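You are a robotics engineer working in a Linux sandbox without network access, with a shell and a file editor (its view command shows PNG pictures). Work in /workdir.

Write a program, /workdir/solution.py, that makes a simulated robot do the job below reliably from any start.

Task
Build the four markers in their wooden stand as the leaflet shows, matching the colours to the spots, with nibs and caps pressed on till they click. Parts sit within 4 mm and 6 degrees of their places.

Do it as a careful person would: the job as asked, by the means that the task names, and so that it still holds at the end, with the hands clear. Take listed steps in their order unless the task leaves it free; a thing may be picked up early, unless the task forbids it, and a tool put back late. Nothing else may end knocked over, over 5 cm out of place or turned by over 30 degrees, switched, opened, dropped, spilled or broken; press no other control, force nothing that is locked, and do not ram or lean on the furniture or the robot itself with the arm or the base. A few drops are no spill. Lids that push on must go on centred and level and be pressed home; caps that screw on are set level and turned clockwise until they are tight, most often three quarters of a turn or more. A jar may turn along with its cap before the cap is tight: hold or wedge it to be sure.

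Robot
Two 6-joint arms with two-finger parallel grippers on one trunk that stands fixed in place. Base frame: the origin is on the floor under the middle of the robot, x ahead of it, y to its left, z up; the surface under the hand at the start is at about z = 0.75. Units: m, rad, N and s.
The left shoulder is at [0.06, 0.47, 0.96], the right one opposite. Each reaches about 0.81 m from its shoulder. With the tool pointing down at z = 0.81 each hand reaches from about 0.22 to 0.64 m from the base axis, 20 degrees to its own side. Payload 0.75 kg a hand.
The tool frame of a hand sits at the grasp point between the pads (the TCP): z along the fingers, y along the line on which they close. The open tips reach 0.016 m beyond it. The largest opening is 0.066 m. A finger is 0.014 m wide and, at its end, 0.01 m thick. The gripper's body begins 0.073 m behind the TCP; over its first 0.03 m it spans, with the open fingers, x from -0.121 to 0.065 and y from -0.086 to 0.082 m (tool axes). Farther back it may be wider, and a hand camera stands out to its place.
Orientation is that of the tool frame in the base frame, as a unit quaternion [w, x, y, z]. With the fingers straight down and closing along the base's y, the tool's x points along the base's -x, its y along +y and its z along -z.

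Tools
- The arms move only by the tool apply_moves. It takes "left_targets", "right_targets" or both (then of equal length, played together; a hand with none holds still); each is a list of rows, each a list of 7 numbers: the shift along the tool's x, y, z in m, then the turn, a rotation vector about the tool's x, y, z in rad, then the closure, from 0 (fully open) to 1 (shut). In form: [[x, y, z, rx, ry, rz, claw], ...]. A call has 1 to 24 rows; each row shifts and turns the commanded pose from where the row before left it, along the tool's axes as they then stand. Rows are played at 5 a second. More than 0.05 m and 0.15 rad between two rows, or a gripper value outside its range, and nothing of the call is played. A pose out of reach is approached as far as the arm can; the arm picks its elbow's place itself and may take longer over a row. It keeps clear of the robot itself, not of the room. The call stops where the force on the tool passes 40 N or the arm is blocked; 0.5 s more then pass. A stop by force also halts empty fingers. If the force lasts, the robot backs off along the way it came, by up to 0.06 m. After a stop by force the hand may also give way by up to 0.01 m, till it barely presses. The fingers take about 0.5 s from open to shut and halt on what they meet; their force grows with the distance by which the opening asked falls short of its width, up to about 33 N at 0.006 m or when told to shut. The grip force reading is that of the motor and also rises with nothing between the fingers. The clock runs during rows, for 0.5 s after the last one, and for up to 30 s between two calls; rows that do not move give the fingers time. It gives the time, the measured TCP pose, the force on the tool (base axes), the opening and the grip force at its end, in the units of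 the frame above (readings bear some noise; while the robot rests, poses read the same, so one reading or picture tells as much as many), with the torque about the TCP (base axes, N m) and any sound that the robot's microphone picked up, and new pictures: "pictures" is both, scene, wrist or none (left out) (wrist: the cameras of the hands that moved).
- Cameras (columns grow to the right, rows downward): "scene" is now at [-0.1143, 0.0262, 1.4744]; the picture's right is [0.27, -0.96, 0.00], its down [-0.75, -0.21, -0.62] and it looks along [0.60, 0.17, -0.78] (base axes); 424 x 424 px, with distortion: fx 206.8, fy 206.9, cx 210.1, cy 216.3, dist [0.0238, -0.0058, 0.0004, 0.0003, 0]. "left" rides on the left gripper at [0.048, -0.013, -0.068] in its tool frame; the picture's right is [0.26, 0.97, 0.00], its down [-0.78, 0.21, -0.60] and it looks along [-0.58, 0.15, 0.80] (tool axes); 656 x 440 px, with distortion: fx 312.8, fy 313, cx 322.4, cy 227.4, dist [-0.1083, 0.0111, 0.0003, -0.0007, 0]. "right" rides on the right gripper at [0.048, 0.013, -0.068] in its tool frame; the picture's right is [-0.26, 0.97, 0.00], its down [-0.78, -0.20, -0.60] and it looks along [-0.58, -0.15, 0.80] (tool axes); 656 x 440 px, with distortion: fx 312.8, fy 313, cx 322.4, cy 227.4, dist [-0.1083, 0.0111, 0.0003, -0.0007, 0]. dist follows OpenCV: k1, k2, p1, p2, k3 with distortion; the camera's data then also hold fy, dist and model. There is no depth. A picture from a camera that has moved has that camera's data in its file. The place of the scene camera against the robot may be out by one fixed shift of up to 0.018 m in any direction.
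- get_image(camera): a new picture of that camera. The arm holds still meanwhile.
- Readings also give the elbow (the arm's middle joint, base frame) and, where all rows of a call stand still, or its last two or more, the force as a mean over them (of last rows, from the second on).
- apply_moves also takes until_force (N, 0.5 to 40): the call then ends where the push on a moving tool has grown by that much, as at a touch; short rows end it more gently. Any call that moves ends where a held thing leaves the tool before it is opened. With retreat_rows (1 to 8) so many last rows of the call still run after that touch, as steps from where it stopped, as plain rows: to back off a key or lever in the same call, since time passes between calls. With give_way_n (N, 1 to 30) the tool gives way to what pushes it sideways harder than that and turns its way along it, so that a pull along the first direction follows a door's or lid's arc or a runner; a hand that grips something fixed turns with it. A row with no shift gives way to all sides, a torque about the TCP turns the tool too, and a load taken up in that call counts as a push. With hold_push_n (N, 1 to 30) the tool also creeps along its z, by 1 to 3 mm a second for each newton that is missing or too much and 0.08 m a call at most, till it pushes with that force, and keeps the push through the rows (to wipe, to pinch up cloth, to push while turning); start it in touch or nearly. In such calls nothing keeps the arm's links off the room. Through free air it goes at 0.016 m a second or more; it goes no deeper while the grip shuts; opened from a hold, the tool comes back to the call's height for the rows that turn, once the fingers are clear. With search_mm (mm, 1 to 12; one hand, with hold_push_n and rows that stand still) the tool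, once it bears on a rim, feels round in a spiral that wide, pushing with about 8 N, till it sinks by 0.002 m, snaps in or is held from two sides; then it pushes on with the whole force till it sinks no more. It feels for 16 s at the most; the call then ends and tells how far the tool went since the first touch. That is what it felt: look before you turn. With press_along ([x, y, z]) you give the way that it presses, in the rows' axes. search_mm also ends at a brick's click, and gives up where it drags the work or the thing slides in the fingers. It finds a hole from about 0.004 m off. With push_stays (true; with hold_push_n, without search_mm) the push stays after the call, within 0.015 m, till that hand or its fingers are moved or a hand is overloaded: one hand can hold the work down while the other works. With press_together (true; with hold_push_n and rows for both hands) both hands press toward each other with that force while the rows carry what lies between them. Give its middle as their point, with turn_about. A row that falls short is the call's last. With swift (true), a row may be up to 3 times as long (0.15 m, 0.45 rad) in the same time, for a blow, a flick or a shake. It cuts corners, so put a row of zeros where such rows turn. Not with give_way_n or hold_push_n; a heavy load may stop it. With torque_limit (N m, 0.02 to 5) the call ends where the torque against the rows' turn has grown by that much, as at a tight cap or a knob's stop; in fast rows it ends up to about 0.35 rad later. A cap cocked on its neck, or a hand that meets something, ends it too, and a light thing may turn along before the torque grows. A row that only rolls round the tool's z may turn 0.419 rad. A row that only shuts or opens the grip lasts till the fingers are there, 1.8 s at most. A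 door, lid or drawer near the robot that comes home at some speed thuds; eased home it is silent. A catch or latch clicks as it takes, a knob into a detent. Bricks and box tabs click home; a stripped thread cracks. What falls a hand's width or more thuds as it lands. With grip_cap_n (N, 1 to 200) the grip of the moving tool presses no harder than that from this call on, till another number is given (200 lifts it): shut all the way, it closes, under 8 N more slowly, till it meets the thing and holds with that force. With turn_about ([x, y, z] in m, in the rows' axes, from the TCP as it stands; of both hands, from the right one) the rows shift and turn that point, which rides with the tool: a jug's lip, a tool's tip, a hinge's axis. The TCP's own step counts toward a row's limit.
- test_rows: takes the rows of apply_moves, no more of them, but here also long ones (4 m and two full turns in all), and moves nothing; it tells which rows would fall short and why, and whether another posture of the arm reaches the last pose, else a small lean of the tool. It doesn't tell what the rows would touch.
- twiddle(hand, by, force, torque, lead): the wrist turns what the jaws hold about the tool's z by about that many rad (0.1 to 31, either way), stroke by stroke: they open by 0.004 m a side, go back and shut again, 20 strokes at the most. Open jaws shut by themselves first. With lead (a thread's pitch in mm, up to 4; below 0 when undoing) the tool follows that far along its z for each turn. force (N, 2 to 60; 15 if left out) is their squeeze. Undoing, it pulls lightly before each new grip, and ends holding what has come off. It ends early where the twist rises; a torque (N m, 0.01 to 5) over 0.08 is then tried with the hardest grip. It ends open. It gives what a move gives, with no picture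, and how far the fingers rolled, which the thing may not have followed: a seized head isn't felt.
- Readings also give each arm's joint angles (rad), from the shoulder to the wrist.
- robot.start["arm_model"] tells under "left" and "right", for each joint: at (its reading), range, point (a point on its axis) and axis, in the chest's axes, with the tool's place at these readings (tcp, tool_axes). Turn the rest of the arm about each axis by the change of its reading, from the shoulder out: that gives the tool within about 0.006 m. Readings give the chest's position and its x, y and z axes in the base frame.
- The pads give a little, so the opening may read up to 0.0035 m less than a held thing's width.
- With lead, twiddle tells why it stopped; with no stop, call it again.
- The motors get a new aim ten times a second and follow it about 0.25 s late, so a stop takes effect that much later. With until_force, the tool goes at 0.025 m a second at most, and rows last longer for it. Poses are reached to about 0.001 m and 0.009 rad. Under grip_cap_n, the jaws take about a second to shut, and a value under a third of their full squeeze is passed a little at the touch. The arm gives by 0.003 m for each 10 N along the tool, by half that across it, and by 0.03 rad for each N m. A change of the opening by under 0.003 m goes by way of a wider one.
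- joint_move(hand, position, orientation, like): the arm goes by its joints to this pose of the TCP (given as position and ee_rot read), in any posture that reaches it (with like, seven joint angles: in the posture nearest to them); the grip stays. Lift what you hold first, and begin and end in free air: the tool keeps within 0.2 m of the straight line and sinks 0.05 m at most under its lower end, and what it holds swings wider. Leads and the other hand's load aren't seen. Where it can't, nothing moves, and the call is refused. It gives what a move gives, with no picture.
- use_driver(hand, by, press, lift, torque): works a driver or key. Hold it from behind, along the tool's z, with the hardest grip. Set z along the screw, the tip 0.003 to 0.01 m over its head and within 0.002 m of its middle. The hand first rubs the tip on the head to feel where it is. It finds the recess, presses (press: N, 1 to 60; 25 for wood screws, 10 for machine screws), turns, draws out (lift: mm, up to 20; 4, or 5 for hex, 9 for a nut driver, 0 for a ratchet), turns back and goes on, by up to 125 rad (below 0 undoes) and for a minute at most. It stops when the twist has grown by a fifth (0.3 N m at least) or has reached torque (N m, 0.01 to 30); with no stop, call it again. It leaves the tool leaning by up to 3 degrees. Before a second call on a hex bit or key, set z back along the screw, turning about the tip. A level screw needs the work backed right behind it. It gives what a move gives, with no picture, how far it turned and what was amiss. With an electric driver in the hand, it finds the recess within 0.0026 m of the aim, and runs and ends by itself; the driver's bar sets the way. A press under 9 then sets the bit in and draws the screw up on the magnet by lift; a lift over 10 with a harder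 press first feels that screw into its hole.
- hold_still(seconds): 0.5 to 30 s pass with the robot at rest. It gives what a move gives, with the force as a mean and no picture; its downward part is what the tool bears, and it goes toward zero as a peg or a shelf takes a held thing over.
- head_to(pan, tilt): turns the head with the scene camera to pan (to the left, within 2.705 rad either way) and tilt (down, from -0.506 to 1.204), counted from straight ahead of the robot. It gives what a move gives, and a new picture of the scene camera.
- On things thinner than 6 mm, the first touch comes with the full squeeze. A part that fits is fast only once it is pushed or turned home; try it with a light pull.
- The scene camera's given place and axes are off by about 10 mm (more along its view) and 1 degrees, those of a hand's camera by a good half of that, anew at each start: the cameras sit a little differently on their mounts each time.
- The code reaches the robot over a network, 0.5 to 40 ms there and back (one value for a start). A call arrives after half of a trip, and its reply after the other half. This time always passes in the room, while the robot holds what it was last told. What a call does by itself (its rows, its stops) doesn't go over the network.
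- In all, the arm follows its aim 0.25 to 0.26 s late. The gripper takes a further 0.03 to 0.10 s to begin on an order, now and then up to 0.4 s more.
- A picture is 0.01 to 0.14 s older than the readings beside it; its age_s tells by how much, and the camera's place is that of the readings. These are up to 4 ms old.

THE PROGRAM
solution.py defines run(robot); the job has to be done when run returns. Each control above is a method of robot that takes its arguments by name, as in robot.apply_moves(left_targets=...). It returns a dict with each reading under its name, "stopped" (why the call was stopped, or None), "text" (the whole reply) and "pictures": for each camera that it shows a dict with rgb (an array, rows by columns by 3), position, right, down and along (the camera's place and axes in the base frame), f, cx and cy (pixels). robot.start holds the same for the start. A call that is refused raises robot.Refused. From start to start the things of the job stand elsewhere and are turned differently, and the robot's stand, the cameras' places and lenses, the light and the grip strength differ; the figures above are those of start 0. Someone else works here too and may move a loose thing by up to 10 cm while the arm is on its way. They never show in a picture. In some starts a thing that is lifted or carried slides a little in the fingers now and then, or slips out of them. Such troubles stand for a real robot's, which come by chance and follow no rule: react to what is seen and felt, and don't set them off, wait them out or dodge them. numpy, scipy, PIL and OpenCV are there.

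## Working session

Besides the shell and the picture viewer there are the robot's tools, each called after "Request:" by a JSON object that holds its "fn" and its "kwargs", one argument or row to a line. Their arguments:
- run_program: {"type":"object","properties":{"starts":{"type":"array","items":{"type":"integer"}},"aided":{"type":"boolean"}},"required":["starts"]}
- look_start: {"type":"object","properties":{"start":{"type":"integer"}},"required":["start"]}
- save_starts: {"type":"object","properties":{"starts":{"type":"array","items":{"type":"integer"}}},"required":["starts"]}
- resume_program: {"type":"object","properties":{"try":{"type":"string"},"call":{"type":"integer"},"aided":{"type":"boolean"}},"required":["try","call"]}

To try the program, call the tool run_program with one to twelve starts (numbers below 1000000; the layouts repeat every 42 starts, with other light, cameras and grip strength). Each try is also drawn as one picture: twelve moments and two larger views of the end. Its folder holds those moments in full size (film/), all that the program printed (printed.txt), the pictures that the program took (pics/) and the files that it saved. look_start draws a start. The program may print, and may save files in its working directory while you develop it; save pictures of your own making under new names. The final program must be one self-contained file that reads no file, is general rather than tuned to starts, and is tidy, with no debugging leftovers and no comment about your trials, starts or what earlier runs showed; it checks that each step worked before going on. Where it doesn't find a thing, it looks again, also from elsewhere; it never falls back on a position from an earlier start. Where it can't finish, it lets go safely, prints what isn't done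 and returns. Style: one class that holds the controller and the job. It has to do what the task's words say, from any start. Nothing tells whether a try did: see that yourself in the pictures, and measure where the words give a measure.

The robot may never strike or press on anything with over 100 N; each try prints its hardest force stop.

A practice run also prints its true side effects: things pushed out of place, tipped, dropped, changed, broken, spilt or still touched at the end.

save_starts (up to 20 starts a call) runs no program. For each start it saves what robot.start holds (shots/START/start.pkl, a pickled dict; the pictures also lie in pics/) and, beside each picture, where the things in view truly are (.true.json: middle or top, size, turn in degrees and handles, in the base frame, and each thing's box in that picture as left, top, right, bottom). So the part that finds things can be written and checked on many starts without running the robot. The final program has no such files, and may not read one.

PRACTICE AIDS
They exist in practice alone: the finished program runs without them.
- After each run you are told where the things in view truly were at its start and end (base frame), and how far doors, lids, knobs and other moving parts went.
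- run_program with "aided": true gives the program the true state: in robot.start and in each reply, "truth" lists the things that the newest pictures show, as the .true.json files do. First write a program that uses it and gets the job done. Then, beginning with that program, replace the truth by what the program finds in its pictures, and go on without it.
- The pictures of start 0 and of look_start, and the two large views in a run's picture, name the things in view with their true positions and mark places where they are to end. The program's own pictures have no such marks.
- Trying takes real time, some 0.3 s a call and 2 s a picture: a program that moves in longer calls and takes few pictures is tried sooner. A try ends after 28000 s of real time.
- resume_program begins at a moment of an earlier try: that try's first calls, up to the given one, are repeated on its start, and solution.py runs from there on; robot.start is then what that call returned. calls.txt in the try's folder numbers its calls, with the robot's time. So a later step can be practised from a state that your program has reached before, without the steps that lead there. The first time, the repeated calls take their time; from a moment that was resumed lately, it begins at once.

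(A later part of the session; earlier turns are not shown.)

```bash
cd /workdir; cat src/d_move.py
```

```text
    # -------------------------------------------------------------------------------------- moving

    def reading_for(self, arm, T, near):
        """The joint readings at which the tool truly has the pose T."""
        q = joints_for(arm.side, T, near)
        if np.isnan(q).any():
            raise Setback(f"the {arm.side} arm cannot reach there")
        return q - self.joint_error(arm, chain(arm.side, q).load)

    def command_for(self, arm, q):
        """The command that brings the joints to rest at q, coming the way of their heading."""
        return q - joint_lag(chain(arm.side, q).load, arm.heading) - np.where(arm.heading > 0, *arm.trim)

    def play(self, arm, commands):
        """Plays joint commands as rows."""
        rows, closure = [], 1 - arm.opening / FULL_OPENING
        for command in commands:
            whole = step_between(chain(arm.side, arm.command).T, chain(arm.side, command).T)
            count = int(max(norm(whole[:3]) / 0.04, norm(whole[3:]) / 0.12)) + 1
            poses = [chain(arm.side, q).T for q in np.linspace(arm.command, command, count + 1)]
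            rows += [[*step_between(A, B).tolist(), closure] for A, B in zip(poses, poses[1:])]
            arm.command = command
        for first in range(0, len(rows), 24):
            self.check(arm, self.robot.apply_moves(**{arm.side + "_targets": rows[first:first + 24]}))

    def check(self, moved, reply):
        """Reads the reply to a move, and gives up the step if it was stopped or a part was lost."""
        self.read(reply)
        if reply["stopped"]:
            moved.command = self.command_for(moved, moved.q)
        for arm in self.arms:
            if arm.held and arm.width < 2 * RADIUS[arm.held.kind] - 5 * MM:
                part, arm.held = arm.held, None
                self.put(part, None, part.T, np.zeros(6))
                part.lost = True
                raise Setback(f"the {name_of(part)} slipped out")
        if reply["stopped"]:
            raise Setback(reply["stopped"])

    def set_opening(self, arm, opening):
        arm.opening = min(opening, FULL_OPENING)
        self.play(arm, [arm.command] * 2)

    def steer(self, arm, q, goals, pace):
        """Moves the tool from the readings q straight through the goals, pace at a row.

        A joint that turns round first takes up its play. Returns the readings aimed at.
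        """
        start, command, commands = chain(arm.side, q + self.joint_error(arm, arm.load)).T, arm.command, []
        for A, B in zip([start, *goals], goals):
            step = step_between(A, B)
            count = int(max(norm(step[:3]), norm(step[3:]) / 5) / pace) + 1
            for share in np.arange(1, count + 1) / count:
                aim = self.reading_for(arm, A @ motion(step * share), q)
                moves = abs(aim - q) > 1.1e-3
                turning = moves & (np.sign(aim - q) != arm.heading)
                arm.heading = np.where(moves, np.sign(aim - q), arm.heading)
                if turning.any():
                    command = np.where(turning, self.command_for(arm, q), command)
                    commands.append(command)
                q = np.where(moves, aim, q)
                command = np.where(moves, self.command_for(arm, q), command)
                commands.append(command)
        self.play(arm, commands + [command] * 2)
        return q

    def drive(self, arm, goal, pace=15 * MM):
        """Moves the tool straight through free air, and learns from its miss."""
        start = arm.q
        aim = self.steer(arm, start, [goal], pace)
        arm.trim += 0.5 * (arm.q - aim) * (aim != start) * np.where([arm.heading > 0, arm.heading < 0], 1, 0.4)

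    def swing(self, arm, q):
        """Moves by the joints to the readings q."""
        arm.heading = np.where(q > arm.q, 1, -1)
        arm.trim[:] = 0
        command = self.command_for(arm, q)
        T = chain(arm.side, command).T
        try:
            reply = self.robot.joint_move(
                hand=arm.side, position=T[:3, 3].tolist(),
                orientation=np.roll(Rotation.from_matrix(T[:3, :3]).as_quat(), 1).tolist(),
                like=np.insert(command * JOINT_SIGNS[arm.side], 2, 0).tolist())
        except self.robot.Refused:
            self.play(arm, np.linspace(arm.command, command, 8)[1:])
        else:
            arm.command = command
            self.check(arm, reply)

    def above(self, arm, T, level, bend=0.5):
        """T lifted to a level, and drawn in toward the shoulder till the elbow has that bend."""
        T = raised(T, max(level - T[2, 3], 0))
        for _ in range(40):
            if joints_for(arm.side, T)[2] > bend:
                break
            inward = (SHOULDER[arm.side] - T[:3, 3] + HAND * T[:3, 2]) * [1, 1, 0]
            T = pose(inward * 5 * MM / norm(inward)) @ T
        return T

    def travel(self, arm, goal):
        """Brings the tool to goal by the lowest way that leads over everything."""
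        for level in np.arange(0.88, 1.2, 0.03):
            start, end = self.above(arm, arm.T, level), self.above(arm, goal, level)
            way = np.linspace(joints_for(arm.side, start, arm.q), joints_for(arm.side, end), 13)
            poses = np.array([chain(arm.side, q).T for q in way])
            if self.clearance(self.hand_balls(arm), poses, [arm]).min() > 22 * MM:
                break
        else:
            raise Setback("no free way")
        if norm(step_between(arm.T, start)[:3]) > 4 * MM:
            self.drive(arm, start, 25 * MM)
        q = self.reading_for(arm, end, way[-1])
        for leg in np.linspace(arm.q, q, 2 + int(abs(q - arm.q).max() / 1.1))[1:]:
            self.swing(arm, leg)
        if norm(step_between(end, goal)[:3]) > 4 * MM:
            self.drive(arm, goal, 20 * MM)

    def other(self, arm):
        return self.arms[arm is self.arms[0]]

    def park(self, arm):
        """Takes an arm out of the way, to its own side."""
        outward = np.sign(SHOULDER[arm.side][1])
        if arm.T[1, 3] * outward < 0.5:
            self.travel(arm, pose([0.3, 0.56 * outward, 1.06], tool_axes(0.3 * outward, 0.2)))

    def rise(self, arm, level, pace=10 * MM):
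        if arm.T[2, 3] < level - 2 * MM:
            self.drive(arm, self.above(arm, arm.T, level, LEAST_BEND), pace)

    # ------------------------------------------------------------------------------------ planning

    def hand_balls(self, arm):
        balls = gripper_balls(arm.side, round(arm.opening, 3))
        if arm.held:
            part = part_balls(arm.held.kind)
            balls = np.vstack([balls, np.c_[apply(arm.held.base, part[:, :3]), part[:, 3]]])
        return balls

    def clearance(self, balls, poses, ignore):
        """For each pose, the least gap between the balls and the things on the bench.

        Fingertips have to come close to whatever lies on the table, so that counts as 3 mm smaller.
        """
        centres, radii = apply(poses, balls[:, :3]), balls[:, 3]
        gaps = centres[..., 2] - TABLE + 3 * MM
        for thing in self.solids():
            if thing in ignore or (thing.parent in ignore and thing.parent in self.arms):
                continue
            offsets = centres - apply(thing.T, thing.shape.middle)
            close = np.einsum("...i,...i", offsets, offsets) < (thing.shape.radius + radii + 25 * MM) ** 2
            local = apply(inv(thing.T), centres[close])
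            gap = np.min([(local @ walls[:, :3].T - walls[:, 3]).max(1) for walls in thing.shape.solids], 0)
            gaps[close] = np.minimum(gaps[close], gap + 3 * MM * (thing.parent is None and thing is not self.stand))
        return (gaps - radii).min(-1)

    def merit(self, arm, poses, opening, lift, ignore):
        """How well the arm can work at each pose and up to lift above it: 1 at best."""
        low = joints_for(arm.side, poses)
        Q = np.stack([low, joints_for(arm.side, raised(poses, lift), low)])
        wrist = norm((poses[..., :3, 3] - HAND * poses[..., :3, 2] - SHOULDER[arm.side])[..., :2], axis=-1)
        elbow, bend = Q[..., 2].min(0), np.min(Q[..., 4] * np.sign(low[..., 4]), 0)
        room = np.minimum(Q - JOINT_RANGE[0], JOINT_RANGE[1] - Q).min((0, -1))
        spare = elbow - LEAST_BEND - 0.1 * self.caution
        margin = np.min([spare / 0.3, (bend - 0.12) / 0.25, room / 0.15 - 0.5, (wrist - 0.14) / 0.05], 0)
        fit = margin > 0
        gap = self.clearance(gripper_balls(arm.side, round(opening, 3)), poses[fit], ignore)
        margin[fit] = np.minimum(margin[fit], (gap / MM + 1 - 3 * self.caution) / 6)
        comfort = np.minimum(margin, 1) - 0.08 * abs(low[..., 3]) - 0.15 * ramp(elbow, 1.3, 0.5)
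        return np.where(margin > 0, comfort, -np.inf)

    def best_turns(self, arm, part, poses, grip, opening, lift):
        """For a part at each pose, the merit and the angle of the best turn of a grip about its axis."""
        spins = np.arange(0, 360, 90 if part.kind == "barrel" else 15) * DEG
        from_above = np.arctan2(-poses[:, 2, 1], -poses[:, 2, 0])
        if part.kind == "barrel":
            from_above = np.round(from_above / (90 * DEG)) * 90 * DEG
        spins = np.where(poses[:, 2, 2, None] > 0.5, spins, from_above[:, None])
        turns = np.tile(np.eye(4), (*spins.shape, 1, 1))
        turns[..., :3, :3] = Rotation.from_rotvec(spins.reshape(-1, 1) * UP).as_matrix().reshape(*spins.shape, 3, 3)
        merits = self.merit(arm, poses[:, None] @ turns @ grip, opening, lift, [part, *self.arms])
        return merits.max(1), spins[range(len(poses)), merits.argmax(1)]

    def takings(self, part, sources):
        """Each way to take a part, with its merit and its turn about the part for each source pose."""
        width = 2 * RADIUS[part.kind]
        if sources is None:
            yield part.parent, inv(part.base), [(None, np.ones(1), np.zeros(1))]
            return
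        for arm, (tilt, height, depth) in product(self.arms, GRIPS[part.kind]):
            grip = pose(height * MM * UP, tool_axes(0, tilt * DEG)) @ pose([-2 * MM, 0, -depth * MM])
            ways = []
            for room in (16 * MM, 10 * MM, 7 * MM):
                merits, spins = self.best_turns(arm, part, sources, grip, width + room, LIFT[part.kind])
                if merits.max() > -np.inf:
                    ways.append((width + room, merits - 4000 * (room - 16 * MM) ** 2, spins))
                if merits.min() > 0.7:
                    break
            if ways:
                yield arm, grip, ways

    def plan_moves(self, part, seats, sources=None):
        """The best way to bring a part to each seat, or from each of several poses to one seat."""
        if sources is None and part.parent not in self.arms:
            sources = part.T[None]
        count = len(seats) if len(seats) > 1 or sources is None else len(sources)
        plans = [NO_PLAN] * count
        targets, entry = np.array([seat_pose(seat) for seat in seats]), seats[0].entry
        for arm, grip, ways in self.takings(part, sources):
            cost = abs(np.arccos(-grip[2, 2]) / DEG - 25) / 90 if entry else 0
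            for drop in seats[0].drops:
                setting, turns = self.best_turns(arm, part, raised(targets, drop), grip,
                                                 2 * RADIUS[part.kind] + 8 * MM, entry + 12 * MM - drop)
                for opening, taking, spins in ways:
                    merits = taking + setting - cost - 8 * drop
                    for k in np.flatnonzero(merits > [plan.merit for plan in plans]):
                        i, j = k % len(spins), k % len(seats)
                        plans[k] = Record(merit=merits[k], part=part, arm=arm, opening=opening, seat=seats[j],
                                          drop=drop, grip=upright(yaw=spins[i]) @ grip, sequel=None,
                                          end=raised(targets[j], drop) @ upright(yaw=turns[j]) @ grip)
        return plans

    def rack_seats(self, part):
        """The free holes in the rack's row for a kind of part."""
        if part.kind not in RACK_ROWS:
            return []
        x, z = RACK_ROWS[part.kind]
        taken = [other.T[:3, 3] for other in self.parts if not other.lost]
        return [make_seat(self.rack, pose([x, y, z]), None, RACK_TOP - z, RACK_TOP - z) for y in RACK_COLUMNS
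                if norm(taken - apply(self.rack.T, [x, y, z]), axis=1).min() > 0.02]

    def resting_places(self, part):
        """Groups of places, the safest first, where a part can wait for another grip or hand."""
        yield self.rack_seats(part)
        spots = [np.array([x, y, TABLE]) for x in self.rack.T[0, 3] + np.arange(-0.08, 0.11, 0.03)
                 for y in np.arange(self.rack.T[1, 3], self.tray.T[1, 3] + 0.05, 0.03)]
        yaws = {"barrel": (0, 30, 60), "cartridge": ()}.get(part.kind, [0])
        standing = [upright(spot, yaw * DEG) for spot in spots for yaw in yaws]
        lying = [laid(part.kind, spot + RADIUS[part.kind] * UP, yaw * DEG)
                 for spot in spots for yaw in range(0, 360, 45)]
        for poses in (standing, lying):
            poses = np.reshape(poses, (-1, 4, 4))
            free = self.clearance(part_balls(part.kind), raised(poses, 15 * MM), [part, *self.arms]) > 15 * MM
            yield [make_seat(None, T) for T in poses[free]]

    def plan_relay(self, part, seat):
        """The first half of the best way to a seat by way of a resting place."""
        best = NO_PLAN
        for places in filter(None, self.resting_places(part)):
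            firsts = [plan for plan in self.plan_moves(part, places) if plan is not NO_PLAN]
            sources = np.array([seat_pose(plan.seat) for plan in firsts])
            for first, second in zip(firsts, self.plan_moves(part, [seat], sources) if firsts else []):
                first.merit = min(first.merit, second.merit) + 0.1 * (first.merit + second.merit) - 0.6
                first.sequel = second
                best = best_of([best, first])
            if best.merit > 0:
                break
        return best

    def seat_of(self, kind, hole):
        """Where a part belongs: the frame that bears it, its pose there, and its way in."""
        low, gate, entry = np.array(SEATS[kind]) * MM
        if kind == "barrel":
            parent, base = self.stand, pose([*HOLES[hole, :2], low])
        else:
            parent, base = self.parts[self.hole_colours[hole]], pose(low * UP)
        return make_seat(parent, base, hole, gate - low, entry - low, np.array(DROPS[kind]) * MM)

    def open_holes(self, kind):
        return [hole for hole in range(4) if not any(part.kind == kind and part.hole == hole for part in self.parts)]

    def plan_hole(self, kind, hole):
        """The best move toward filling a hole. A grip that keeps failing is given up."""
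        seat, held = self.seat_of(kind, hole), [arm.held for arm in self.arms if arm.held]
        parts = [part for part in held or self.parts
                 if part.kind == kind and part.hole is None and part.colour in (DARK, self.hole_colours[hole])]
        best = best_of(self.plan_moves(part, [seat])[0] for part in parts if not (held and part.failures % 4 == 3))
        if best.merit < 0.3:
            best = best_of([best, *(self.plan_relay(part, seat) for part in parts)])
        return best

    def next_move(self, kind):
        """The move that is easiest and least in the way of those that are still to come."""
        def blocks(plan, later):
            plan, later = plan.sequel or plan, later.sequel or later
            hand = gripper_balls(later.arm.side, 2 * RADIUS[kind] + 8 * MM)
            centres = apply(seat_pose(plan.seat), part_balls(kind)[:, :3])
            gaps = norm(apply(later.end, hand[:, :3]) - centres[:, None], axis=2) - hand[:, 3] - RADIUS[kind]
            return plan is not later and gaps.min() < 7 * MM

        plans = []
        for hole in self.open_holes(kind):
            for self.caution in (1, 0):
                plan = self.plan_hole(kind, hole)
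                if plan is not NO_PLAN:
                    plans.append(plan)
                    break
        self.caution = 1
        if not plans:
            raise Setback(f"no way to bring a {kind} to its place")
        return max(plans, key=lambda plan: plan.merit - 3 * sum(blocks(plan, later) for later in plans))

    def viewpoint(self, arm, target, yaw, tilt, distance):
        """The tool's pose at which its camera has a point in the free upper part of its picture."""
        axes, mount = tool_axes(yaw, tilt), np.array(CAMERA_MOUNT[arm.side][:3])
        return pose(target - axes @ (mount + distance * np.array([-0.36, -9 * mount[1], 0.92])), axes)

    def side_view(self, holder, target, low):
        """A pose from which the other hand sees a point while the holder comes down to low."""
        arm = self.other(holder)
        ways = np.array(list(product(np.arange(-120, 121, 10) * DEG, (25 * DEG, 40 * DEG), (0.22, 0.26, 0.3, 0.36))))
        poses = np.array([self.viewpoint(arm, target, *way) for way in ways])
        balls, shift = self.hand_balls(arm), pose(holder.T[:3, 3] - low[:3, 3])
        gaps = np.minimum(self.clearance(balls, poses, [arm]), self.clearance(balls, shift @ poses, [arm]))
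        across = abs(np.sin(ways[:, 0] - np.arctan2(low[1, 2], low[0, 2])))
        merits = self.merit(arm, poses, FULL_OPENING, 0, self.arms) + across - 4 * ways[:, 2] + 0.5 * ways[:, 1]
        merits[gaps < 30 * MM] = -np.inf
        return poses[merits.argmax()] if merits.max() > -np.inf else None
```

```bash
cd /workdir; cat src/e_job.py; cat dev/tail.py; cat dev/x0.py; cat dev/ld.py; cat dev/rp.py; cat dev/rs.py; cat dev/sub.py
```

```text
    # --------------------------------------------------------------------------------- taking stock

    def look_down(self, arm, place, yaw=0.0, tilt=0.0, distance=0.34):
        """Looks at a place on the table, more aslant than asked if the reach requires it."""
        self.park(self.other(arm))
        for more in np.arange(0, 41, 5) * DEG:
            T = self.viewpoint(arm, np.r_[place[:2], TABLE], yaw, tilt + more, distance)
            if joints_for(arm.side, T)[2] > 0.5:
                break
        self.travel(arm, self.above(arm, T, 0))
        self.play(arm, [arm.command] * 2)
        return self.look(arm)

    def look_at(self, arm, place, swerve, tilt, distance=0.31):
        """Like look_down, with swerve and tilt in degrees from the arm's own direction."""
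        bearing = np.arctan2(*(place[:2] - SHOULDER[arm.side][:2])[::-1])
        return self.look_down(arm, place, bearing + swerve * DEG, tilt * DEG, distance)

    def add_kit(self):
        self.stand, self.rack = (self.add_frame(kind, None, pose(), np.zeros(6), SHAPES[kind])
                                 for kind in ("stand", "rack"))
        self.parts = [self.add_frame("barrel", None, pose(), np.zeros(6), SHAPES["barrel"], colour)
                      for colour in range(4)]
        self.parts += [self.add_frame(kind, self.rack, pose([x, y, z]), IN_RACK, SHAPES[kind],
                                      DARK if kind == "nib" else VIVID)
                       for kind, (x, z) in RACK_ROWS.items() for y in RACK_COLUMNS]
        for thing in (self.stand, self.rack, *self.parts):
            thing.lost, thing.hole, thing.failures = thing.parent is None, None, 0
        self.refresh()

    def discover(self, view):
        """Searches a picture for whatever of the kit is unknown."""
        for finger in view.camera.parent.fingers:
            finger.seen = finger.seen or (self.match(view, finger) or 0) >= GOOD_FIT
        if self.stand.seen and self.hole_colours is None:
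            self.hole_colours = self.read_colours(view, apply(self.stand.T, SPOTS + MM * UP))
        for kind in RACK_ROWS:
            row = [part for part in self.parts if part.kind == kind and part.colour == VIVID]
            if row and self.rack.seen:
                tops = np.array([apply(part.T, 0.8 * LENGTH[kind] * UP) for part in row])
                for part, colour in zip(row, self.read_colours(view, tops) or ()):
                    part.colour = colour
        for part in self.parts:
            if part.lost and self.leaflet:
                self.find(view, part)

    def scan(self, arm, y, found):
        """Looks at the mat around one side coordinate until found() holds. Returns the last view."""
        for shift, distance in (((-2, 0), 36), ((-8, 0), 33), ((4, 0), 33), ((-2, 5), 29), ((-2, -5), 29),
                                ((-10, 6), 33), ((-10, -6), 33), ((6, 6), 33), ((6, -6), 33)):
            place = np.array([self.mat[:, 0].mean(), y]) + np.array(shift) / 100
            view = self.look_down(arm, place, distance=distance / 100)
            self.discover(view)
            if found():
                return view
        raise Setback("a part of the kit was not found")

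    def survey(self):
        """Finds the kit, and learns the errors of both arms from several views of it."""
        left, right = self.arms
        for arm in self.arms:
            self.swing(arm, joints_for(arm.side, self.above(arm, arm.T, 1.05)))
        self.mat = self.find_mat(self.robot.start["pictures"]["scene"])
        for pan, tilt in ((0.15, 0.9), (0.5, 0.8), (-0.2, 1.0)):
            if self.mat is None:
                self.park(left)
                self.mat = self.find_mat(self.robot.head_to(pan=pan, tilt=tilt)["pictures"]["scene"])
        if self.mat is None:
            raise Setback("the kit's mat was not found")
        self.add_kit()
        views = [self.scan(right, self.mat[0, 1] + 0.11, lambda: all(part.colour != VIVID for part in self.parts))]
        for swerve, tilt in ((-35, 20), (35, 20)):
            self.look_at(right, self.rack.T[:3, 3], swerve, tilt)
        views.append(self.scan(left, self.mat[:, 1].mean(), lambda: self.hole_colours))
        self.find_leaflet(views)
        for swerve, tilt in ((-35, 20), (35, 20)):
            self.look_at(left, self.stand.T[:3, 3], swerve, tilt)
        self.scan(left, self.mat[1, 1] - 0.12, lambda: not any(part.lost for part in self.parts))
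        barrels = np.array([apply(part.T, part.shape.middle) for part in self.parts[:4]])
        self.tray = self.add_frame("tray", None, pose([*barrels[:, :2].mean(0), TABLE]), np.zeros(6),
                                   wooden_block(55, np.ptp(barrels[:, 1]) / 2 / MM + 35, 15))
        self.refresh()
        for arm, block in ((left, self.rack), (right, self.stand)):
            for swerve in (0, 25, -25):
                self.look_at(arm, block.T[:3, 3], swerve, 0, 0.33)
                if block.seen:
                    break
            else:
                raise Setback(f"the two cameras do not agree on the {block.kind}")
        self.calibrated = True

    def find_in_seats(self, view, part):
        """Tries whether a part has dropped into a free seat. Nibs and caps then sit on it loosely."""
        kept = part.parent, part.base, part.lost, self.covariance.copy()
        seats = [self.seat_of(part.kind, hole) for hole in self.open_holes(part.kind)] + self.rack_seats(part)
        pressed = part.kind in PRESSED
        for seat, height in product(seats, (0, 8 * MM) if pressed else [0]):
            deviations = spread(1.5, 4, 3, 0) if pressed else spread(0.5, 0.6, 0.5, 1)
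            self.put(part, seat.parent, raised(seat.base, height), deviations)
            marks = probes(part.kind)
            marks = apply(part.T, marks[(marks[:, 3] == OWN) & (marks[:, 4] > 0), :3][-1])
            shows = self.colour_at(view, marks[None], part.colour)[0] > 0.5
            if shows and (self.match(view, part, SURE_FIT) or 0) >= SURE_FIT:
                if not pressed and seat.hole is not None and self.hole_colours[seat.hole] == part.colour:
                    part.hole = seat.hole
                return True
        part.parent, part.base, part.lost, self.covariance = kept
        self.refresh()
        return False

    def search(self, thing):
        """Looks for a lost thing, from where it was last seen outward, then once more from aside."""
        last = thing.T[:3, 3].copy()
        places = sorted(product(self.rack.T[0, 3] + np.array([-0.07, 0.09]), np.arange(-0.3, 0.6, 0.17)),
                        key=lambda place: norm(place - last[:2]))
        holders = [arm for arm in self.arms if arm.held]
        for count, place in enumerate([last, last, *places, *places[:5]]):
            arm = (holders or [self.arms[int(place[1] < 0)]])[0]
            swerve = (-30, 30)[count % 2]
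            view = self.look_at(arm, np.array(place), swerve, -10, 0.34)
            if not thing.lost or self.find(view, thing) or (thing in self.parts and self.find_in_seats(view, thing)):
                self.look_at(arm, thing.T[:3, 3], -swerve, 15, 0.3)
                if thing.seen is not False:
                    return
                thing.lost, thing.hole = True, None
        raise Setback(f"the {name_of(thing)} was not found")

    # ------------------------------------------------------------------------------------- the job

    def pick(self, plan):
        """Comes down on a part in two stages, each with a look at it, then grips and lifts it."""
        arm, part = plan.arm, plan.part
        planned, seen = part.T, False

        def goal(height):
            return self.above(arm, raised(part.T @ plan.grip, height), 0, LEAST_BEND)

        self.park(self.other(arm))
        over = top_of(part) + 28 * MM - goal(0)[2, 3]
        self.travel(arm, goal(over + 10 * MM))
        arm.opening = plan.opening
        for height in (over, 12 * MM):
            self.drive(arm, goal(height))
            self.look(arm)
            seen = seen or part.seen
            if part.seen is False or not (seen or part.parent is self.rack):
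                part.lost = True
                raise Setback(f"the {name_of(part)} is not where it was")
            if shifted(planned, part.T) or self.clearance(self.hand_balls(arm), goal(0), [part, *self.arms]) < -2 * MM:
                raise Setback(f"things have shifted around the {name_of(part)}")
        self.drive(arm, goal(0), 6 * MM)
        self.set_opening(arm, 0)
        if not -4 * MM < arm.width - 2 * RADIUS[part.kind] < 2 * MM:
            raise Setback(f"the fingers did not close on the {name_of(part)}")
        self.take_hold(arm, part)
        self.rise(arm, arm.T[2, 3] + LIFT[part.kind], 6 * MM)
        self.look(arm)

    def take_hold(self, arm, part):
        """The pads centre the part between them and turn it flat against themselves."""
        T = inv(arm.T) @ part.T
        axis = T[:3, 2] * [1, 0, 1] / norm(T[:3, 2] * [1, 0, 1])
        across = np.array([0.0, 1.0, 0.0])
        held = pose(T[:3, 3] * [1, 0, 1], np.c_[np.cross(across, axis), across, axis])
        arm.held = part
        self.put(part, arm, held, np.zeros(6))
        M = adjoint(pose(-(axis @ held[:3, 3]) * UP)) * [0.7 * MM, 0.3 * MM, 0.7 * MM, 0.7 * DEG, 1.2 * DEG, 0.5 * DEG]
        self.covariance[np.ix_(part.slots, part.slots)] = M @ M.T

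    def tool_over(self, plan, height):
        """The tool's pose that holds the part at a height over its seat."""
        T = seat_pose(plan.seat)
        spin = yaw_of(inv(T) @ plan.end @ plan.part.base)
        if plan.part.kind == "barrel":
            spin = np.round(spin / (90 * DEG)) * 90 * DEG
        return raised(T @ upright(yaw=spin), height) @ inv(plan.part.base)

    def miss(self, plan):
        """From the seat to the lower end of the part."""
        return plan.part.T[:3, 3] - seat_pose(plan.seat)[:3, 3]

    def line_up(self, plan):
        """Brings the part to just above its seat, with the other hand looking on from the side."""
        arm, part, seat = plan.arm, plan.part, plan.seat
        place, grip = seat_pose(seat), part.base
        self.park(self.other(arm))
        tallest = max([top_of(other) for other in self.parts if other.hole is not None] + [place[2, 3] + seat.entry])
        self.travel(arm, self.above(arm, self.tool_over(plan, tallest + 22 * MM - place[2, 3]), 0))
        side = self.side_view(arm, place[:3, 3] + (seat.entry + 10 * MM) * UP, self.tool_over(plan, plan.drop))
        watchers = [arm]
        if side is not None:
            self.travel(self.other(arm), side)
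            self.play(self.other(arm), [self.other(arm).command] * 2)
            watchers.append(self.other(arm))
        heights = [None, seat.entry + 12 * MM] + 3 * [seat.gate + 4 * MM]
        for count, height in enumerate(heights):
            if count > 2:
                self.drive(arm, self.tool_over(plan, height + 5 * MM), 5 * MM)
            if count:
                self.drive(arm, self.tool_over(plan, height), (15 if count == 1 else 5) * MM)
            self.unsettle(part, 0.3, 0.4)
            for watcher in watchers[-1 if count > 1 else 0:]:
                self.look(watcher)
            if self.stand.seen is False:
                self.stand.lost = True
                raise Setback("the stand is not where it was")
            if shifted(place, seat_pose(seat)) or shifted(grip, part.base):
                raise Setback(f"the {name_of(part)} or its seat has shifted")
            if count > 1 and norm(self.miss(plan)[:2]) < 1.5 * MM:
                break
        return watchers[-1]

    def lower(self, plan):
        """Lowers the part in steps, each of which it has to follow; nibs and caps till they click."""
        arm, part, seat = plan.arm, plan.part, plan.seat
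        pressed = seat.hole is not None and part.kind in PRESSED
        end, clicks = -MM if pressed else plan.drop, self.clicks
        heights = [*np.arange(seat.gate - 8 * MM, end + 4 * MM, -12 * MM), end]
        aim, goals = arm.q, [self.tool_over(plan, seat.gate + 2 * MM)]

        def stuck():
            return self.clicks == clicks and self.miss(plan)[2] > max(height, 0) + 3.5 * MM

        for height in heights + pressed * [*np.arange(-4, -26, -3) * MM]:
            goal = self.tool_over(plan, height)
            aim, goals = self.steer(arm, aim, goals + [goal], 4 * MM), []
            if stuck() and self.miss(plan)[2] < max(seat.drops) + MM:
                break
            back = np.arctan2(*-self.miss(plan)[1::-1])
            for swerve in (0, 120, 240, 60, 300, 180) if seat.gate else ():
                if stuck():
                    aside = pose(turn(UP * (back + swerve * DEG)) @ [2.5 * MM, 0, 0])
                    aim = self.steer(arm, aim, [aside @ goal], 2 * MM)
            if stuck():
                raise Setback(f"the {name_of(part)} did not go in")
            if self.clicks > clicks:
                break
        self.play(arm, [self.command_for(arm, arm.q)])
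        if pressed and self.clicks == clicks:
            raise Setback(f"the {name_of(part)} did not click")

    def let_go(self, plan):
        arm, part, seat = plan.arm, plan.part, plan.seat
        spin = np.round(yaw_of(inv(seat_pose(seat)) @ part.T) / (90 * DEG)) * 90 * DEG
        if seat.hole is None:
            deviations = IN_RACK if seat.parent else spread(2, 0.1, 0.2, 3)
        else:
            deviations = IN_STAND if part.kind == "barrel" else ON_BARREL
        arm.held, part.hole = None, seat.hole
        self.put(part, seat.parent, seat.base @ upright(yaw=spin), deviations, np.eye(3))
        self.unsettle(self.stand, 1, 0.5)
        self.set_opening(arm, 2 * RADIUS[part.kind] + 10 * MM)
        self.rise(arm, top_of(part) + 32 * MM)
        self.set_opening(arm, FULL_OPENING)

    def move(self, plan):
        """Takes a part to its seat and makes sure that it is there."""
        part = plan.part
        if part.parent is not plan.arm:
            self.pick(plan)
        watcher = self.line_up(plan)
        self.lower(plan)
        self.let_go(plan)
        self.look(watcher)
        if part.seen is False and (part.hole is None or part.kind in ("barrel", "cartridge")):
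            part.lost, part.hole = True, None
            raise Setback(f"the {name_of(part)} did not stay in its place")

    def regroup(self):
        """After a setback: frees the hands and lifts them clear."""
        for arm in self.arms:
            if not arm.held and arm.opening == 0:
                self.set_opening(arm, arm.width + 14 * MM)
            self.rise(arm, min(arm.T[2, 3] + 60 * MM, 0.98), 6 * MM)
            if not arm.held:
                self.set_opening(arm, FULL_OPENING)

    def build(self):
        """Fills the stand, one kind of part after the other."""
        setbacks, troubled = 0, False
        for kind in SEATS:
            while self.open_holes(kind):
                plan = None
                try:
                    if troubled:
                        self.regroup()
                    for thing in (self.stand, *self.parts):
                        if thing.lost:
                            self.search(thing)
                    if self.open_holes(kind):
                        plan = self.next_move(kind)
                        self.move(plan)
                    troubled = False
                except self.setbacks as setback:
                    print(f"Setback: {setback}")
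                    setbacks, troubled = setbacks + 1, True
                    if plan:
                        plan.part.failures += 1
                    if setbacks > 24:
                        raise Setback("too many setbacks") from None

    def withdraw(self):
        """Sets down what is still held, and takes both hands away."""
        for arm in self.arms:
            with suppress(*self.setbacks):
                if arm.held:
                    self.regroup()
                    plan = best_of(plan for places in filter(None, self.resting_places(arm.held))
                                   for plan in self.plan_moves(arm.held, places))
                    if plan is not NO_PLAN:
                        self.move(plan)
        for arm in self.arms:
            with suppress(*self.setbacks):
                self.park(arm)

    def take_stock(self):
        """Surveys the kit, from the beginning again if the pictures do not add up."""
        for _ in range(3):
            try:
                return self.survey()
            except self.setbacks as setback:
                print(f"Setback: {setback}")
                self.forget()
        raise Setback("the kit could not be made out")

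    def work(self):
        try:
            self.take_stock()
            self.build()
        except Setback as setback:
            missing = [name_of(part) for part in self.parts if part.hole is None] or ["all"]
            print(f"Not finished, as {setback}. Not in place: {', '.join(missing)}.")
        self.withdraw()


def run(robot):
    MarkerBuilder(robot).work()


# ============================ development tail
import pickle, os, time, glob, traceback
np.set_printoptions(precision=1, suppress=True, linewidth=200, formatter={'float': '{:.1f}'.format})
import sys, types
sys.modules['devmod'] = types.ModuleType('devmod'); sys.modules['devmod'].Record = Record; Record.__module__ = 'devmod'
NOTES = []
def print(*a, **k):
    import builtins
    if str(a[0]).startswith(('Setback', 'Traceback', 'Not fin')): NOTES.append('#%d ' % CALLS[0] + str(a[0])[-110:].replace('Setback: ', ''))
    if __name__ == 'ld' or str(a[0]).startswith(('SUMMARY', 't=')): builtins.print(*a, **k)
    if __name__ != 'ld':
        with open('dev.txt', 'a') as f: builtins.print(*a, **k, file=f)
CALLS = [0]
def truth_pose(t):
    R = turn(UP * t['yaw'] * DEG)
    if t['name'].endswith('barrel') and t['tilt'] > 45: R = R @ turn([-np.pi / 2, 0, 0])
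    return pose(np.array(t['centre']) - R[:, 2] * t['size'][2] / 2, R)
def draw(B, view, sc=2):
    im = cv2.resize((view.image * 255).astype(np.uint8), None, fx=sc, fy=sc, interpolation=cv2.INTER_CUBIC)
    for t in B.solids():
        if t.kind == 'palm': continue
        e = visible_edges(view, view.camera.T, t, [s for s in B.solids() if s is not view.camera.parent.palm])
        if not len(e.points): continue
        find_edges(view, e, 3); _, w, _ = edge_errors(view, inv(view.camera.T) @ t.T, e, .8)
        for p, k in zip(e.pixels, w): cv2.circle(im, tuple(int(round(x)) for x in (p + .5) * sc - .5), 1, (0, 255, 0) if k > .5 else (255, 0, 0), -1)
    return im
class Proxy:
    def __init__(self, robot, n=0):
        self.r, self.n, self.start, self.Refused, self.truth, self.t, self.log = robot, n, robot.start, robot.Refused, {}, 0, []
    def __getattr__(self, name):
        def call(*a, **k):
            try: m = getattr(self.r, name)(*a, **k)
            except self.Refused as e:
                self.log.append((self.n, 'refused', k, str(e))); print('   refused after #%d' % self.n, e); NOTES.append('#%d refused' % self.n); raise
            self.n += 1; CALLS[0] = self.n
            self.last = m
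            if m.get('truth'): self.truth = m['truth']
            self.t = m.get('t', self.t)
            self.log.append((self.n, name, k, {a: b for a, b in m.items() if a not in ('pictures', 'arm_model')}))
            extra = [l for l in m.get('text', '').split('\n') if l and not l.startswith(('t:', 'left_', 'right_', 'chest', 'head', 'left joints allow', 'right joints allow'))]
            if name != 'get_image' and (extra or m.get('stopped')): print('   #%d' % self.n, m.get('stopped'), extra)
            return m
        return call
def nm(p): return (COLOUR_NAMES[p.colour][:2] if p.colour < 4 else '') + p.kind[:4]
def truth_of(B, p):
    c = [t for t in B.robot.truth if t['name'].endswith(p.kind) and (p.colour >= 4 or t['name'].startswith(COLOUR_NAMES[p.colour]))]
    mid = apply(p.T, p.shape.middle)
    return min(c, key=lambda t: norm(t['centre'] - mid)) if c else None
def err(B, p):
    t = truth_of(B, p)
    return '%s e%s' % (nm(p), (apply(p.T, p.shape.middle) - t['centre']) * 1000) + ' z%.0f t%s' % (t['centre'][2] * 1000 - 750 - t['size'][2] * 500, t['tilt']) if t else nm(p) + ' ?'
class Dev(MarkerBuilder):
    verbose, focus, overlay, saving = 1, None, False, True
    def look(self, arm):
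        T0 = arm.T.copy(); t0 = time.process_time()
        self.shares = {}
        view = super().look(arm)
        if self.overlay and self.overlay(self.robot.n): cv2.imwrite('/tmp/o%03d.jpg' % self.robot.n, draw(self, view)[..., ::-1])
        if self.verbose:
            f = self.focus
            print(' #%d look %s jump%s' % (self.robot.n, arm.side[0], (arm.T[:3, 3] - T0[:3, 3]) * 1000), 'R%s S%s n%d' % (*('?YN'[(t.seen is not None) + (t.seen is False)] for t in (self.rack, self.stand)), sum(bool(p.seen) for p in self.parts)), 'miss', [nm(p) for p in self.parts if p.seen is False],
                  '' if f is None else '%s sh%s' % (err(self, f), self.shares.get(id(f))), err(self, self.stand) if not self.stand.lost else '')
        return view
    def match(self, view, thing, least=GOOD_FIT, guess=None):
        s = super().match(view, thing, least, guess)
        if self.verbose > 2: print('      match', nm(thing), 'least %.2f' % least, guess is not None, s and round(float(s), 2))
        if hasattr(self, 'shares'): self.shares[id(thing)] = s and round(float(s), 2)
        return s
    def steer(self, arm, q, goals, pace):
        r = super().steer(arm, q, goals, pace)
        if self.verbose > 1 or getattr(self, 'lowering', 0):
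            print(' #%d steer miss%s rot%s F%s' % (self.robot.n, (arm.T[:3, 3] - goals[-1][:3, 3]) * 1000, step_between(goals[-1], arm.T)[3:] / DEG, self.reply[arm.side + '_force']), self.miss(self.job) * 1000 if getattr(self, 'lowering', 0) else '')
        return r
    def move(self, plan):
        self.focus, self.job = plan.part, plan
        self.save()
        print('MOVE #%d' % self.robot.n, nm(plan.part), plan.arm.side, 'tilt %.0f h %.0f drop %.0f hole %s merit %.2f t=%.0f' % (np.arccos(-plan.grip[2, 2]) / DEG, plan.grip[2, 3] * 1000, plan.drop * 1000, plan.seat.hole, plan.merit, self.robot.t))
        return super().move(plan)
    def lower(self, plan):
        t = truth_of(self, plan.part)
        print('  LOWER #%d est miss' % self.robot.n, self.miss(plan)[:2] * 1000)
        self.lowering = 1
        try: return super().lower(plan)
        finally: self.lowering = 0
    def search(self, thing):
        print('SEARCH #%d' % self.robot.n, nm(thing)); self.focus = thing
        super().search(thing)
        print('FOUND #%d' % self.robot.n, err(self, thing), thing.parent and thing.parent.kind, thing.hole)
    def regroup(self):
        self.save(); print('REGROUP #%d' % self.robot.n)
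        return super().regroup()
    def save(self):
        if not self.saving: return
        d = {k: v for k, v in self.__dict__.items() if k not in ('robot', 'reply', 'overlay', 'setbacks')}
        pickle.dump(d, open('s%03d.pkl' % self.robot.n, 'wb'))
def begin(robot, resume=None):
    if resume:
        B = Dev.__new__(Dev); B.__dict__.update(pickle.load(open('/workdir/runs/%s/s%03d.pkl' % resume, 'rb'))); B.robot = Proxy(robot, resume[1]); B.setbacks = Setback, robot.Refused
        if 'left_width' in robot.start: B.read(robot.start)
    else:
        B = Dev(Proxy(robot)); B.robot.log.append((0, 'start', {}, {a: b for a, b in robot.start.items() if a not in ('pictures', 'arm_model')}))
    return B
def run(robot):
    B = begin(robot, RESUME)
    try: main(B)
    except Exception: print(traceback.format_exc()[-700:])
    finally: print('SUMMARY', [l for l in NOTES]); pickle.dump(B.robot.log, open('log.pkl', 'wb')); print('t=%.0f calls=%d cpu=%.0f' % (B.robot.t, B.robot.n, time.process_time()))
RESUME=None
def main(B):
    B.work()
import sys,pickle,types,os
OWN_CODE=os.environ.get('CODE')
if OWN_CODE: src=open('/workdir/runs/%s/solution.py'%OWN_CODE).read()
else: src=''.join(open('/workdir/src/'+f).read() for f in('a_head.py','b_filter.py','c_see.py','d_move.py','e_job.py'))+open('/workdir/dev/tail.py').read()
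open('/tmp/all.py','w').write(src)
exec(compile(src,'/tmp/all.py','exec'))
def load(run,n):
    B=Dev.__new__(Dev); B.__dict__.update(pickle.load(open('/workdir/runs/%s/s%03d.pkl'%(run,n),'rb'))); return B
def log(run): return pickle.load(open('/workdir/runs/%s/log.pkl'%run,'rb'))
import json
from PIL import Image
def pics(run):
    return [f for f in sorted(glob.glob('/workdir/runs/%s/pics/*.png'%run),key=lambda f:int(os.path.basename(f).split('_')[0])) if not os.path.basename(f).startswith('000')]
def picmap(run):
    n=[e[0] for e in log(run) if e[1] in('get_image','head_to')]; P=pics(run)
    return dict(zip(n[::-1],P[::-1]))
def loadpic(f):
    p=json.load(open(f[:-4]+'.json')); p['rgb']=np.array(Image.open(f).convert('RGB')); return p
class End(BaseException): pass
class Fake:
    class Refused(Exception): pass
    def __init__(s,run,n0=0,n1=10**9):
        L=log(run); s.P=picmap(run); s.n1=n1
        s.start=[e[3] for e in L if e[1]!='refused' and 'left_width' in e[3]][0]
        if os.path.exists('/workdir/runs/%s/pics/000_scene.png'%run): s.start=dict(s.start,pictures={'scene':loadpic('/workdir/runs/%s/pics/000_scene.png'%run)})
        s.L=[e for e in L if e[0]>n0 or (e[0]==n0 and e[1]=='refused')]
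    def __getattr__(s,name):
        def call(**k):
            if not s.L or s.L[0][0]>s.n1: raise End()
            n,nm_,k0,m=s.L.pop(0)
            if nm_=='refused': raise s.Refused(m)
            if nm_!=name: print('DIVERGED at',n,nm_,name); raise End()
            m=dict(m)
            if n in s.P: m['pictures']={k.get('camera','scene'):loadpic(s.P[n])}
            return m
        return call
# rp.py run from to [overlay calls]: replays a run (CODE=run uses its own code)
from ld import *
run,n0,n1=sys.argv[1],int(sys.argv[2]),int(sys.argv[3]); want=[int(a) for a in sys.argv[4:]]
F=Fake(run,n0,n1)
if n0: B=load(run,n0); B.robot=Proxy(F,n0); B.setbacks=Setback,F.Refused
else: B=Dev(Proxy(F))
B.saving=False; B.overlay=lambda n:n in want; B.verbose=int(os.environ.get('V',1))
try:
    if not n0: B.take_stock()
    B.build()
except End: pass
# replays the survey pictures of runs with the current vision code
from ld import *
V=int(os.environ.get('V',0))
for run in sys.argv[1:]:
    F=Fake(run); R=Proxy(F); B=Dev(R); B.verbose=V; B.saving=False; B.overlay=lambda n:bool(os.environ.get('O'))
    B.add_kit(); B.mat=B.find_mat(loadpic('/workdir/runs/%s/pics/000_scene.png'%run))
    views=[]; out=[]; t0=time.process_time()
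    while F.L and len(views)<int(os.environ.get('N',14)):
        n,name,k,m=F.L[0]
        if name=='refused': F.L.pop(0); continue
        if name=='head_to': B.mat=B.find_mat(R.head_to()['pictures']['scene']); continue
        if name!='get_image': B.read(getattr(R,name)()); continue
        arm=B.arms[k['camera']=='right']; v=B.look(arm); views.append(v)
        B.discover(v)
        if len(views)>=2 and not(B.leaflet or B.stand.lost or B.rack.lost): B.find_leaflet(views)
        out.append(arm.side[0]+':'+'R'*bool(B.rack.seen)+'S'*bool(B.stand.seen)+'-'+''.join(nm(p)[0] for p in [B.stand,B.rack]+B.parts[:4] if p.lost)+('' if B.hole_colours else 'H')+('P' if any(p.colour==VIVID for p in B.parts) else ''))
    print(run,' '.join(out),'cpu %.0f'%(time.process_time()-t0)); print('    ',' '.join(err(B,p).split(' z')[0] for p in [B.stand]+B.parts[:5]), 'sd',np.sqrt(np.diag(B.covariance)[B.stand.slots][:2])*1000)
    if os.environ.get('RES'):
        for v in views:
            if norm(v.eye[:3,3]-B.stand.T[:3,3])>.45: continue
            e=visible_edges(v,v.eye,B.stand,[]); 
            if len(e.points)<50: continue
            find_edges(v,e,3); er,w,J=edge_errors(v,inv(v.eye)@B.stand.T,e,1.5); g=norm(J[:,:2],axis=1)
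            P=e.points*1000; hole=(abs(P[:,1]-8)<12)&(abs(P[:,0])<95); spot=e.colours==VIVID; out=~hole&~spot
            print('   ',' '.join('%s %.2f (%.2f)'%(n,np.average((er/g*1000)[m],weights=w[m]+1e-9),w[m].mean()) for n,m in (('hole',hole),('spot',spot),('out',out)) if m.any()))
def sub(f,a,b,n=1):
    s=open('/workdir/'+f).read(); assert s.count(a)>=1,(f,a); assert n==0 or s.count(a)==n,(f,a,s.count(a)); open('/workdir/'+f,'w').write(s.replace(a,b))
def cut(f,a,b,new):
    s=open('/workdir/'+f).read(); i=s.index(a); j=s.index(b,i); open('/workdir/'+f,'w').write(s[:i]+new+s[j:])
```

```bash
cd /workdir/dev; ls ../runs | tail -8; head -60 ../runs/023_start141/dev.txt | cut -c1-220
```

```text
022_start128
022_start132
023_start141
023_start164
023_start165
023_start174
024_start174
025_start174
 #6 look r jump[-12.4 0.5 6.5] RY S? n12 miss []  
 #9 look r jump[-2.5 0.9 -0.2] RY S? n12 miss []  
 #13 look r jump[-2.1 -0.6 -0.6] RY SY n12 miss []  stan e[-17.2 6.6 -0.0] z0 t0
 #19 look l jump[0.0 0.0 0.0] R? S? n0 miss []  stan e[-17.2 6.6 -0.0] z0 t0
 #22 look l jump[2.2 5.4 -1.4] R? SY n6 miss []  stan e[-0.7 4.0 -0.1] z0 t0
 #27 look l jump[4.3 -0.3 2.6] R? SY n2 miss []  stan e[1.6 2.8 -0.2] z0 t0
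 #32 look l jump[-1.8 1.6 -1.2] RY SY n0 miss []  stan e[-0.0 2.1 -0.2] z0 t0
 #36 look l jump[1.0 -0.9 0.8] R? SY n0 miss []  stan e[-0.7 1.7 -0.2] z0 t0
 #39 look l jump[-1.6 -0.5 0.4] RY S? n11 miss []  stan e[-1.0 1.1 -0.2] z0 t0
 #45 look r jump[-0.3 -0.2 0.8] RY SY n6 miss []  stan e[-1.0 1.2 -0.2] z0 t0
MOVE #45 pubarr left tilt 60 h 75 drop 0 hole 1 merit 1.00 t=54
 #51 look l jump[0.9 -0.2 -0.1] R? S? n2 miss ['orbarr'] pubarr e[-0.4 1.8 -0.8] z-19 t90 sh0.82 stan e[-1.2 1.2 -0.2] z0 t0
 #53 look l jump[-0.2 0.0 0.0] R? S? n2 miss ['orbarr', 'grbarr'] pubarr e[-0.3 1.9 -1.0] z-19 t90 sh0.76 stan e[-1.1 1.2 -0.2] z0 t0
 #57 look l jump[0.1 0.1 0.2] R? S? n1 miss ['orbarr', 'grbarr'] pubarr e[-1.1 2.0 16.6] z10 t66 sh0.0 stan e[-1.1 1.1 -0.2] z0 t0
 #65 look l jump[0.5 -0.4 0.5] RY SY n7 miss ['pubarr'] pubarr e[4.0 18.5 -0.7] z59 t23 sh0.53 stan e[-0.9 1.2 -0.1] z0 t0
 #66 look r jump[-1.5 0.8 0.2] R? SY n4 miss [] pubarr e[-0.4 1.6 0.1] z59 t23 sh0.81 stan e[-0.7 1.3 -0.1] z0 t0
Setback: the purple barrel or its seat has shifted
REGROUP #66
MOVE #69 pubarr left tilt 38 h 81 drop 0 hole 1 merit 1.81 t=101
 #81 look l jump[0.5 0.7 0.2] R? SY n4 miss [] pubarr e[-0.3 0.2 1.5] z57 t5 sh0.54 stan e[-0.8 1.0 -0.1] z0 t0
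 #82 look r jump[-0.7 -0.1 -1.0] R? SY n1 miss [] pubarr e[-0.5 0.1 1.4] z57 t5 sh0.71 stan e[-1.0 0.9 -0.1] z0 t0
 #84 look l jump[-0.1 -0.1 -0.1] R? SY n3 miss [] pubarr e[-0.3 0.3 0.6] z47 t2 sh0.54 stan e[-0.9 0.8 -0.1] z0 t0
 #85 look r jump[-0.4 -0.0 -0.3] R? SY n1 miss [] pubarr e[-0.3 0.3 0.6] z47 t2 sh0.67 stan e[-1.0 0.7 -0.1] z0 t0
 #87 look r jump[0.4 -0.4 -0.2] R? SY n1 miss [] pubarr e[-0.9 -0.0 1.0] z39 t2 sh0.62 stan e[-1.1 0.6 -0.1] z0 t0
  LOWER #87 est miss [-1.3 0.2]
 #88 steer miss[1.1 -1.0 -0.5] rot[0.2 0.1 0.0] F[1.0, -4.3, 4.2] [1.3 -1.2 19.5]
 #89 steer miss[0.8 -0.6 -1.0] rot[0.1 -0.1 -0.1] F[0.5, -3.0, 4.1] [1.0 -0.5 7.0]
 #90 steer miss[0.6 -0.9 0.3] rot[-0.0 -0.1 -0.3] F[1.5, -4.6, 9.4] [0.8 -0.8 0.4]
 #95 look r jump[-0.1 -0.1 -0.4] R? SY n1 miss [] pubarr e[-0.4 -0.0 0.1] z8 t0 sh0.76 stan e[-0.7 0.6 -0.1] z0 t0
MOVE #95 blbarr left tilt 60 h 75 drop 0 hole 3 merit 0.94 t=133
 #103 look l jump[0.4 -0.2 -0.1] R? S? n3 miss [] blbarr e[0.4 1.3 -0.7] z-19 t90 sh0.79 stan e[-0.8 0.5 -0.1] z0 t0
 #105 look l jump[0.0 0.1 0.4] R? S? n3 miss [] blbarr e[0.4 1.3 -0.6] z-19 t90 sh0.72 stan e[-0.8 0.5 -0.1] z0 t0
 #109 look l jump[0.1 -0.1 0.1] R? S? n3 miss [] blbarr e[0.8 2.6 -2.1] z31 t90 sh0.74 stan e[-0.8 0.5 -0.1] z0 t0
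   refused after #111 it found no way there; nothing moved
   #112 None ["left hand out of reach, approached as far as the arm can: row 7 (row 7: the arm can't take that pose from this posture; short by 0.008 m and 0.035 rad)"]
   refused after #112 it found no way there; nothing moved
   #113 None ["left hand out of reach, approached as far as the arm can: row 1 (row 1: the arm can't take that pose from this posture; short by 0.01 m and 0.052 rad)"]
 #117 look l jump[-0.1 0.2 -1.1] RY S? n5 miss [] blbarr e[-0.2 0.9 1.1] z121 t25 sh0.66 stan e[-0.8 0.5 -0.1] z0 t0
 #118 look r jump[-0.1 0.5 0.3] RY SY n6 miss [] blbarr e[0.7 0.9 1.2] z121 t25 shNone stan e[-1.0 0.7 -0.2] z0 t0
   #119 None ['left hand out of reach, approached as far as the arm can: row 17 (row 17: joint 4 at its end (1 is at the shoulder); short by 0.012 m and 0.052 rad)']
 #120 look l jump[-0.0 -0.6 0.3] RY S? n8 miss [] blbarr e[-0.2 0.6 -0.3] z57 t26 sh0.66 stan e[-0.8 0.7 -0.1] z0 t0
 #121 look r jump[-0.5 -0.1 0.0] RY SY n7 miss [] blbarr e[-1.7 1.6 -0.2] z57 t26 sh0.83 stan e[-0.9 0.7 -0.1] z0 t0
   #122 None ['left hand out of reach, approached as far as the arm can: row 2 (row 2: joint 4 at its end (1 is at the shoulder); short by 0.018 m and 0.122 rad)']
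   #123 None ["left hand out of reach, approached as far as the arm can: row 1 (row 1: the arm can't take that pose from this posture; short by 0.015 m and 0.087 rad)"]
   #124 None ['left hand out of reach, approached as far as the arm can: row 2 (row 2: joint 4 at its end (1 is at the shoulder); short by 0.003 m and 0.017 rad)']
 #125 look r jump[-0.2 -0.0 -0.1] RY SY n7 miss [] blbarr e[-2.0 0.7 0.7] z46 t29 sh0.8 stan e[-0.9 0.8 -0.1] z0 t0
   refused after #125 row 16 steps farther than a row can; nothing moved
Setback: row 16 steps farther than a row can; nothing moved
REGROUP #125
   #126 None ['left hand out of reach, approached as far as the arm can: row 1 (row 1: joint 4 at its end (1 is at the shoulder); short by 0.01 m and 0.105 rad)']
   #127 None ['left hand out of reach, approached as far as the arm can: row 2 (row 2: joint 4 at its end (1 is at the shoulder); short by 0.02 m and 0.122 rad)']
   #128 None ['left hand out of reach, approached as far as the arm can: row 1 (row 1: joint 4 at its end (1 is at the shoulder); short by 0.009 m and 0.052 rad)']
MOVE #130 blbarr left tilt 60 h 78 drop 0 hole 3 merit 1.50 t=181
   refused after #133 row 10 steps farther than a row can; nothing moved
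Setback: row 10 steps farther than a row can; nothing moved
REGROUP #133
   #134 None ['left hand out of reach, approached as far as the arm can: row 1 (row 1: joint 4 at its end (1 is at the shoulder); short by 0.018 m and 0.07 rad)']
MOVE #135 blbarr left tilt 60 h 78 drop 0 hole 3 merit 1.50 t=187
   #136 None ['left hand out of reach, approached as far as the arm can: row 1 (row 1: joint 4 at its end (1 is at the shoulder); short by 0.012 m and 0.052 rad)']
   refused after #136 it found no way there; nothing moved
```

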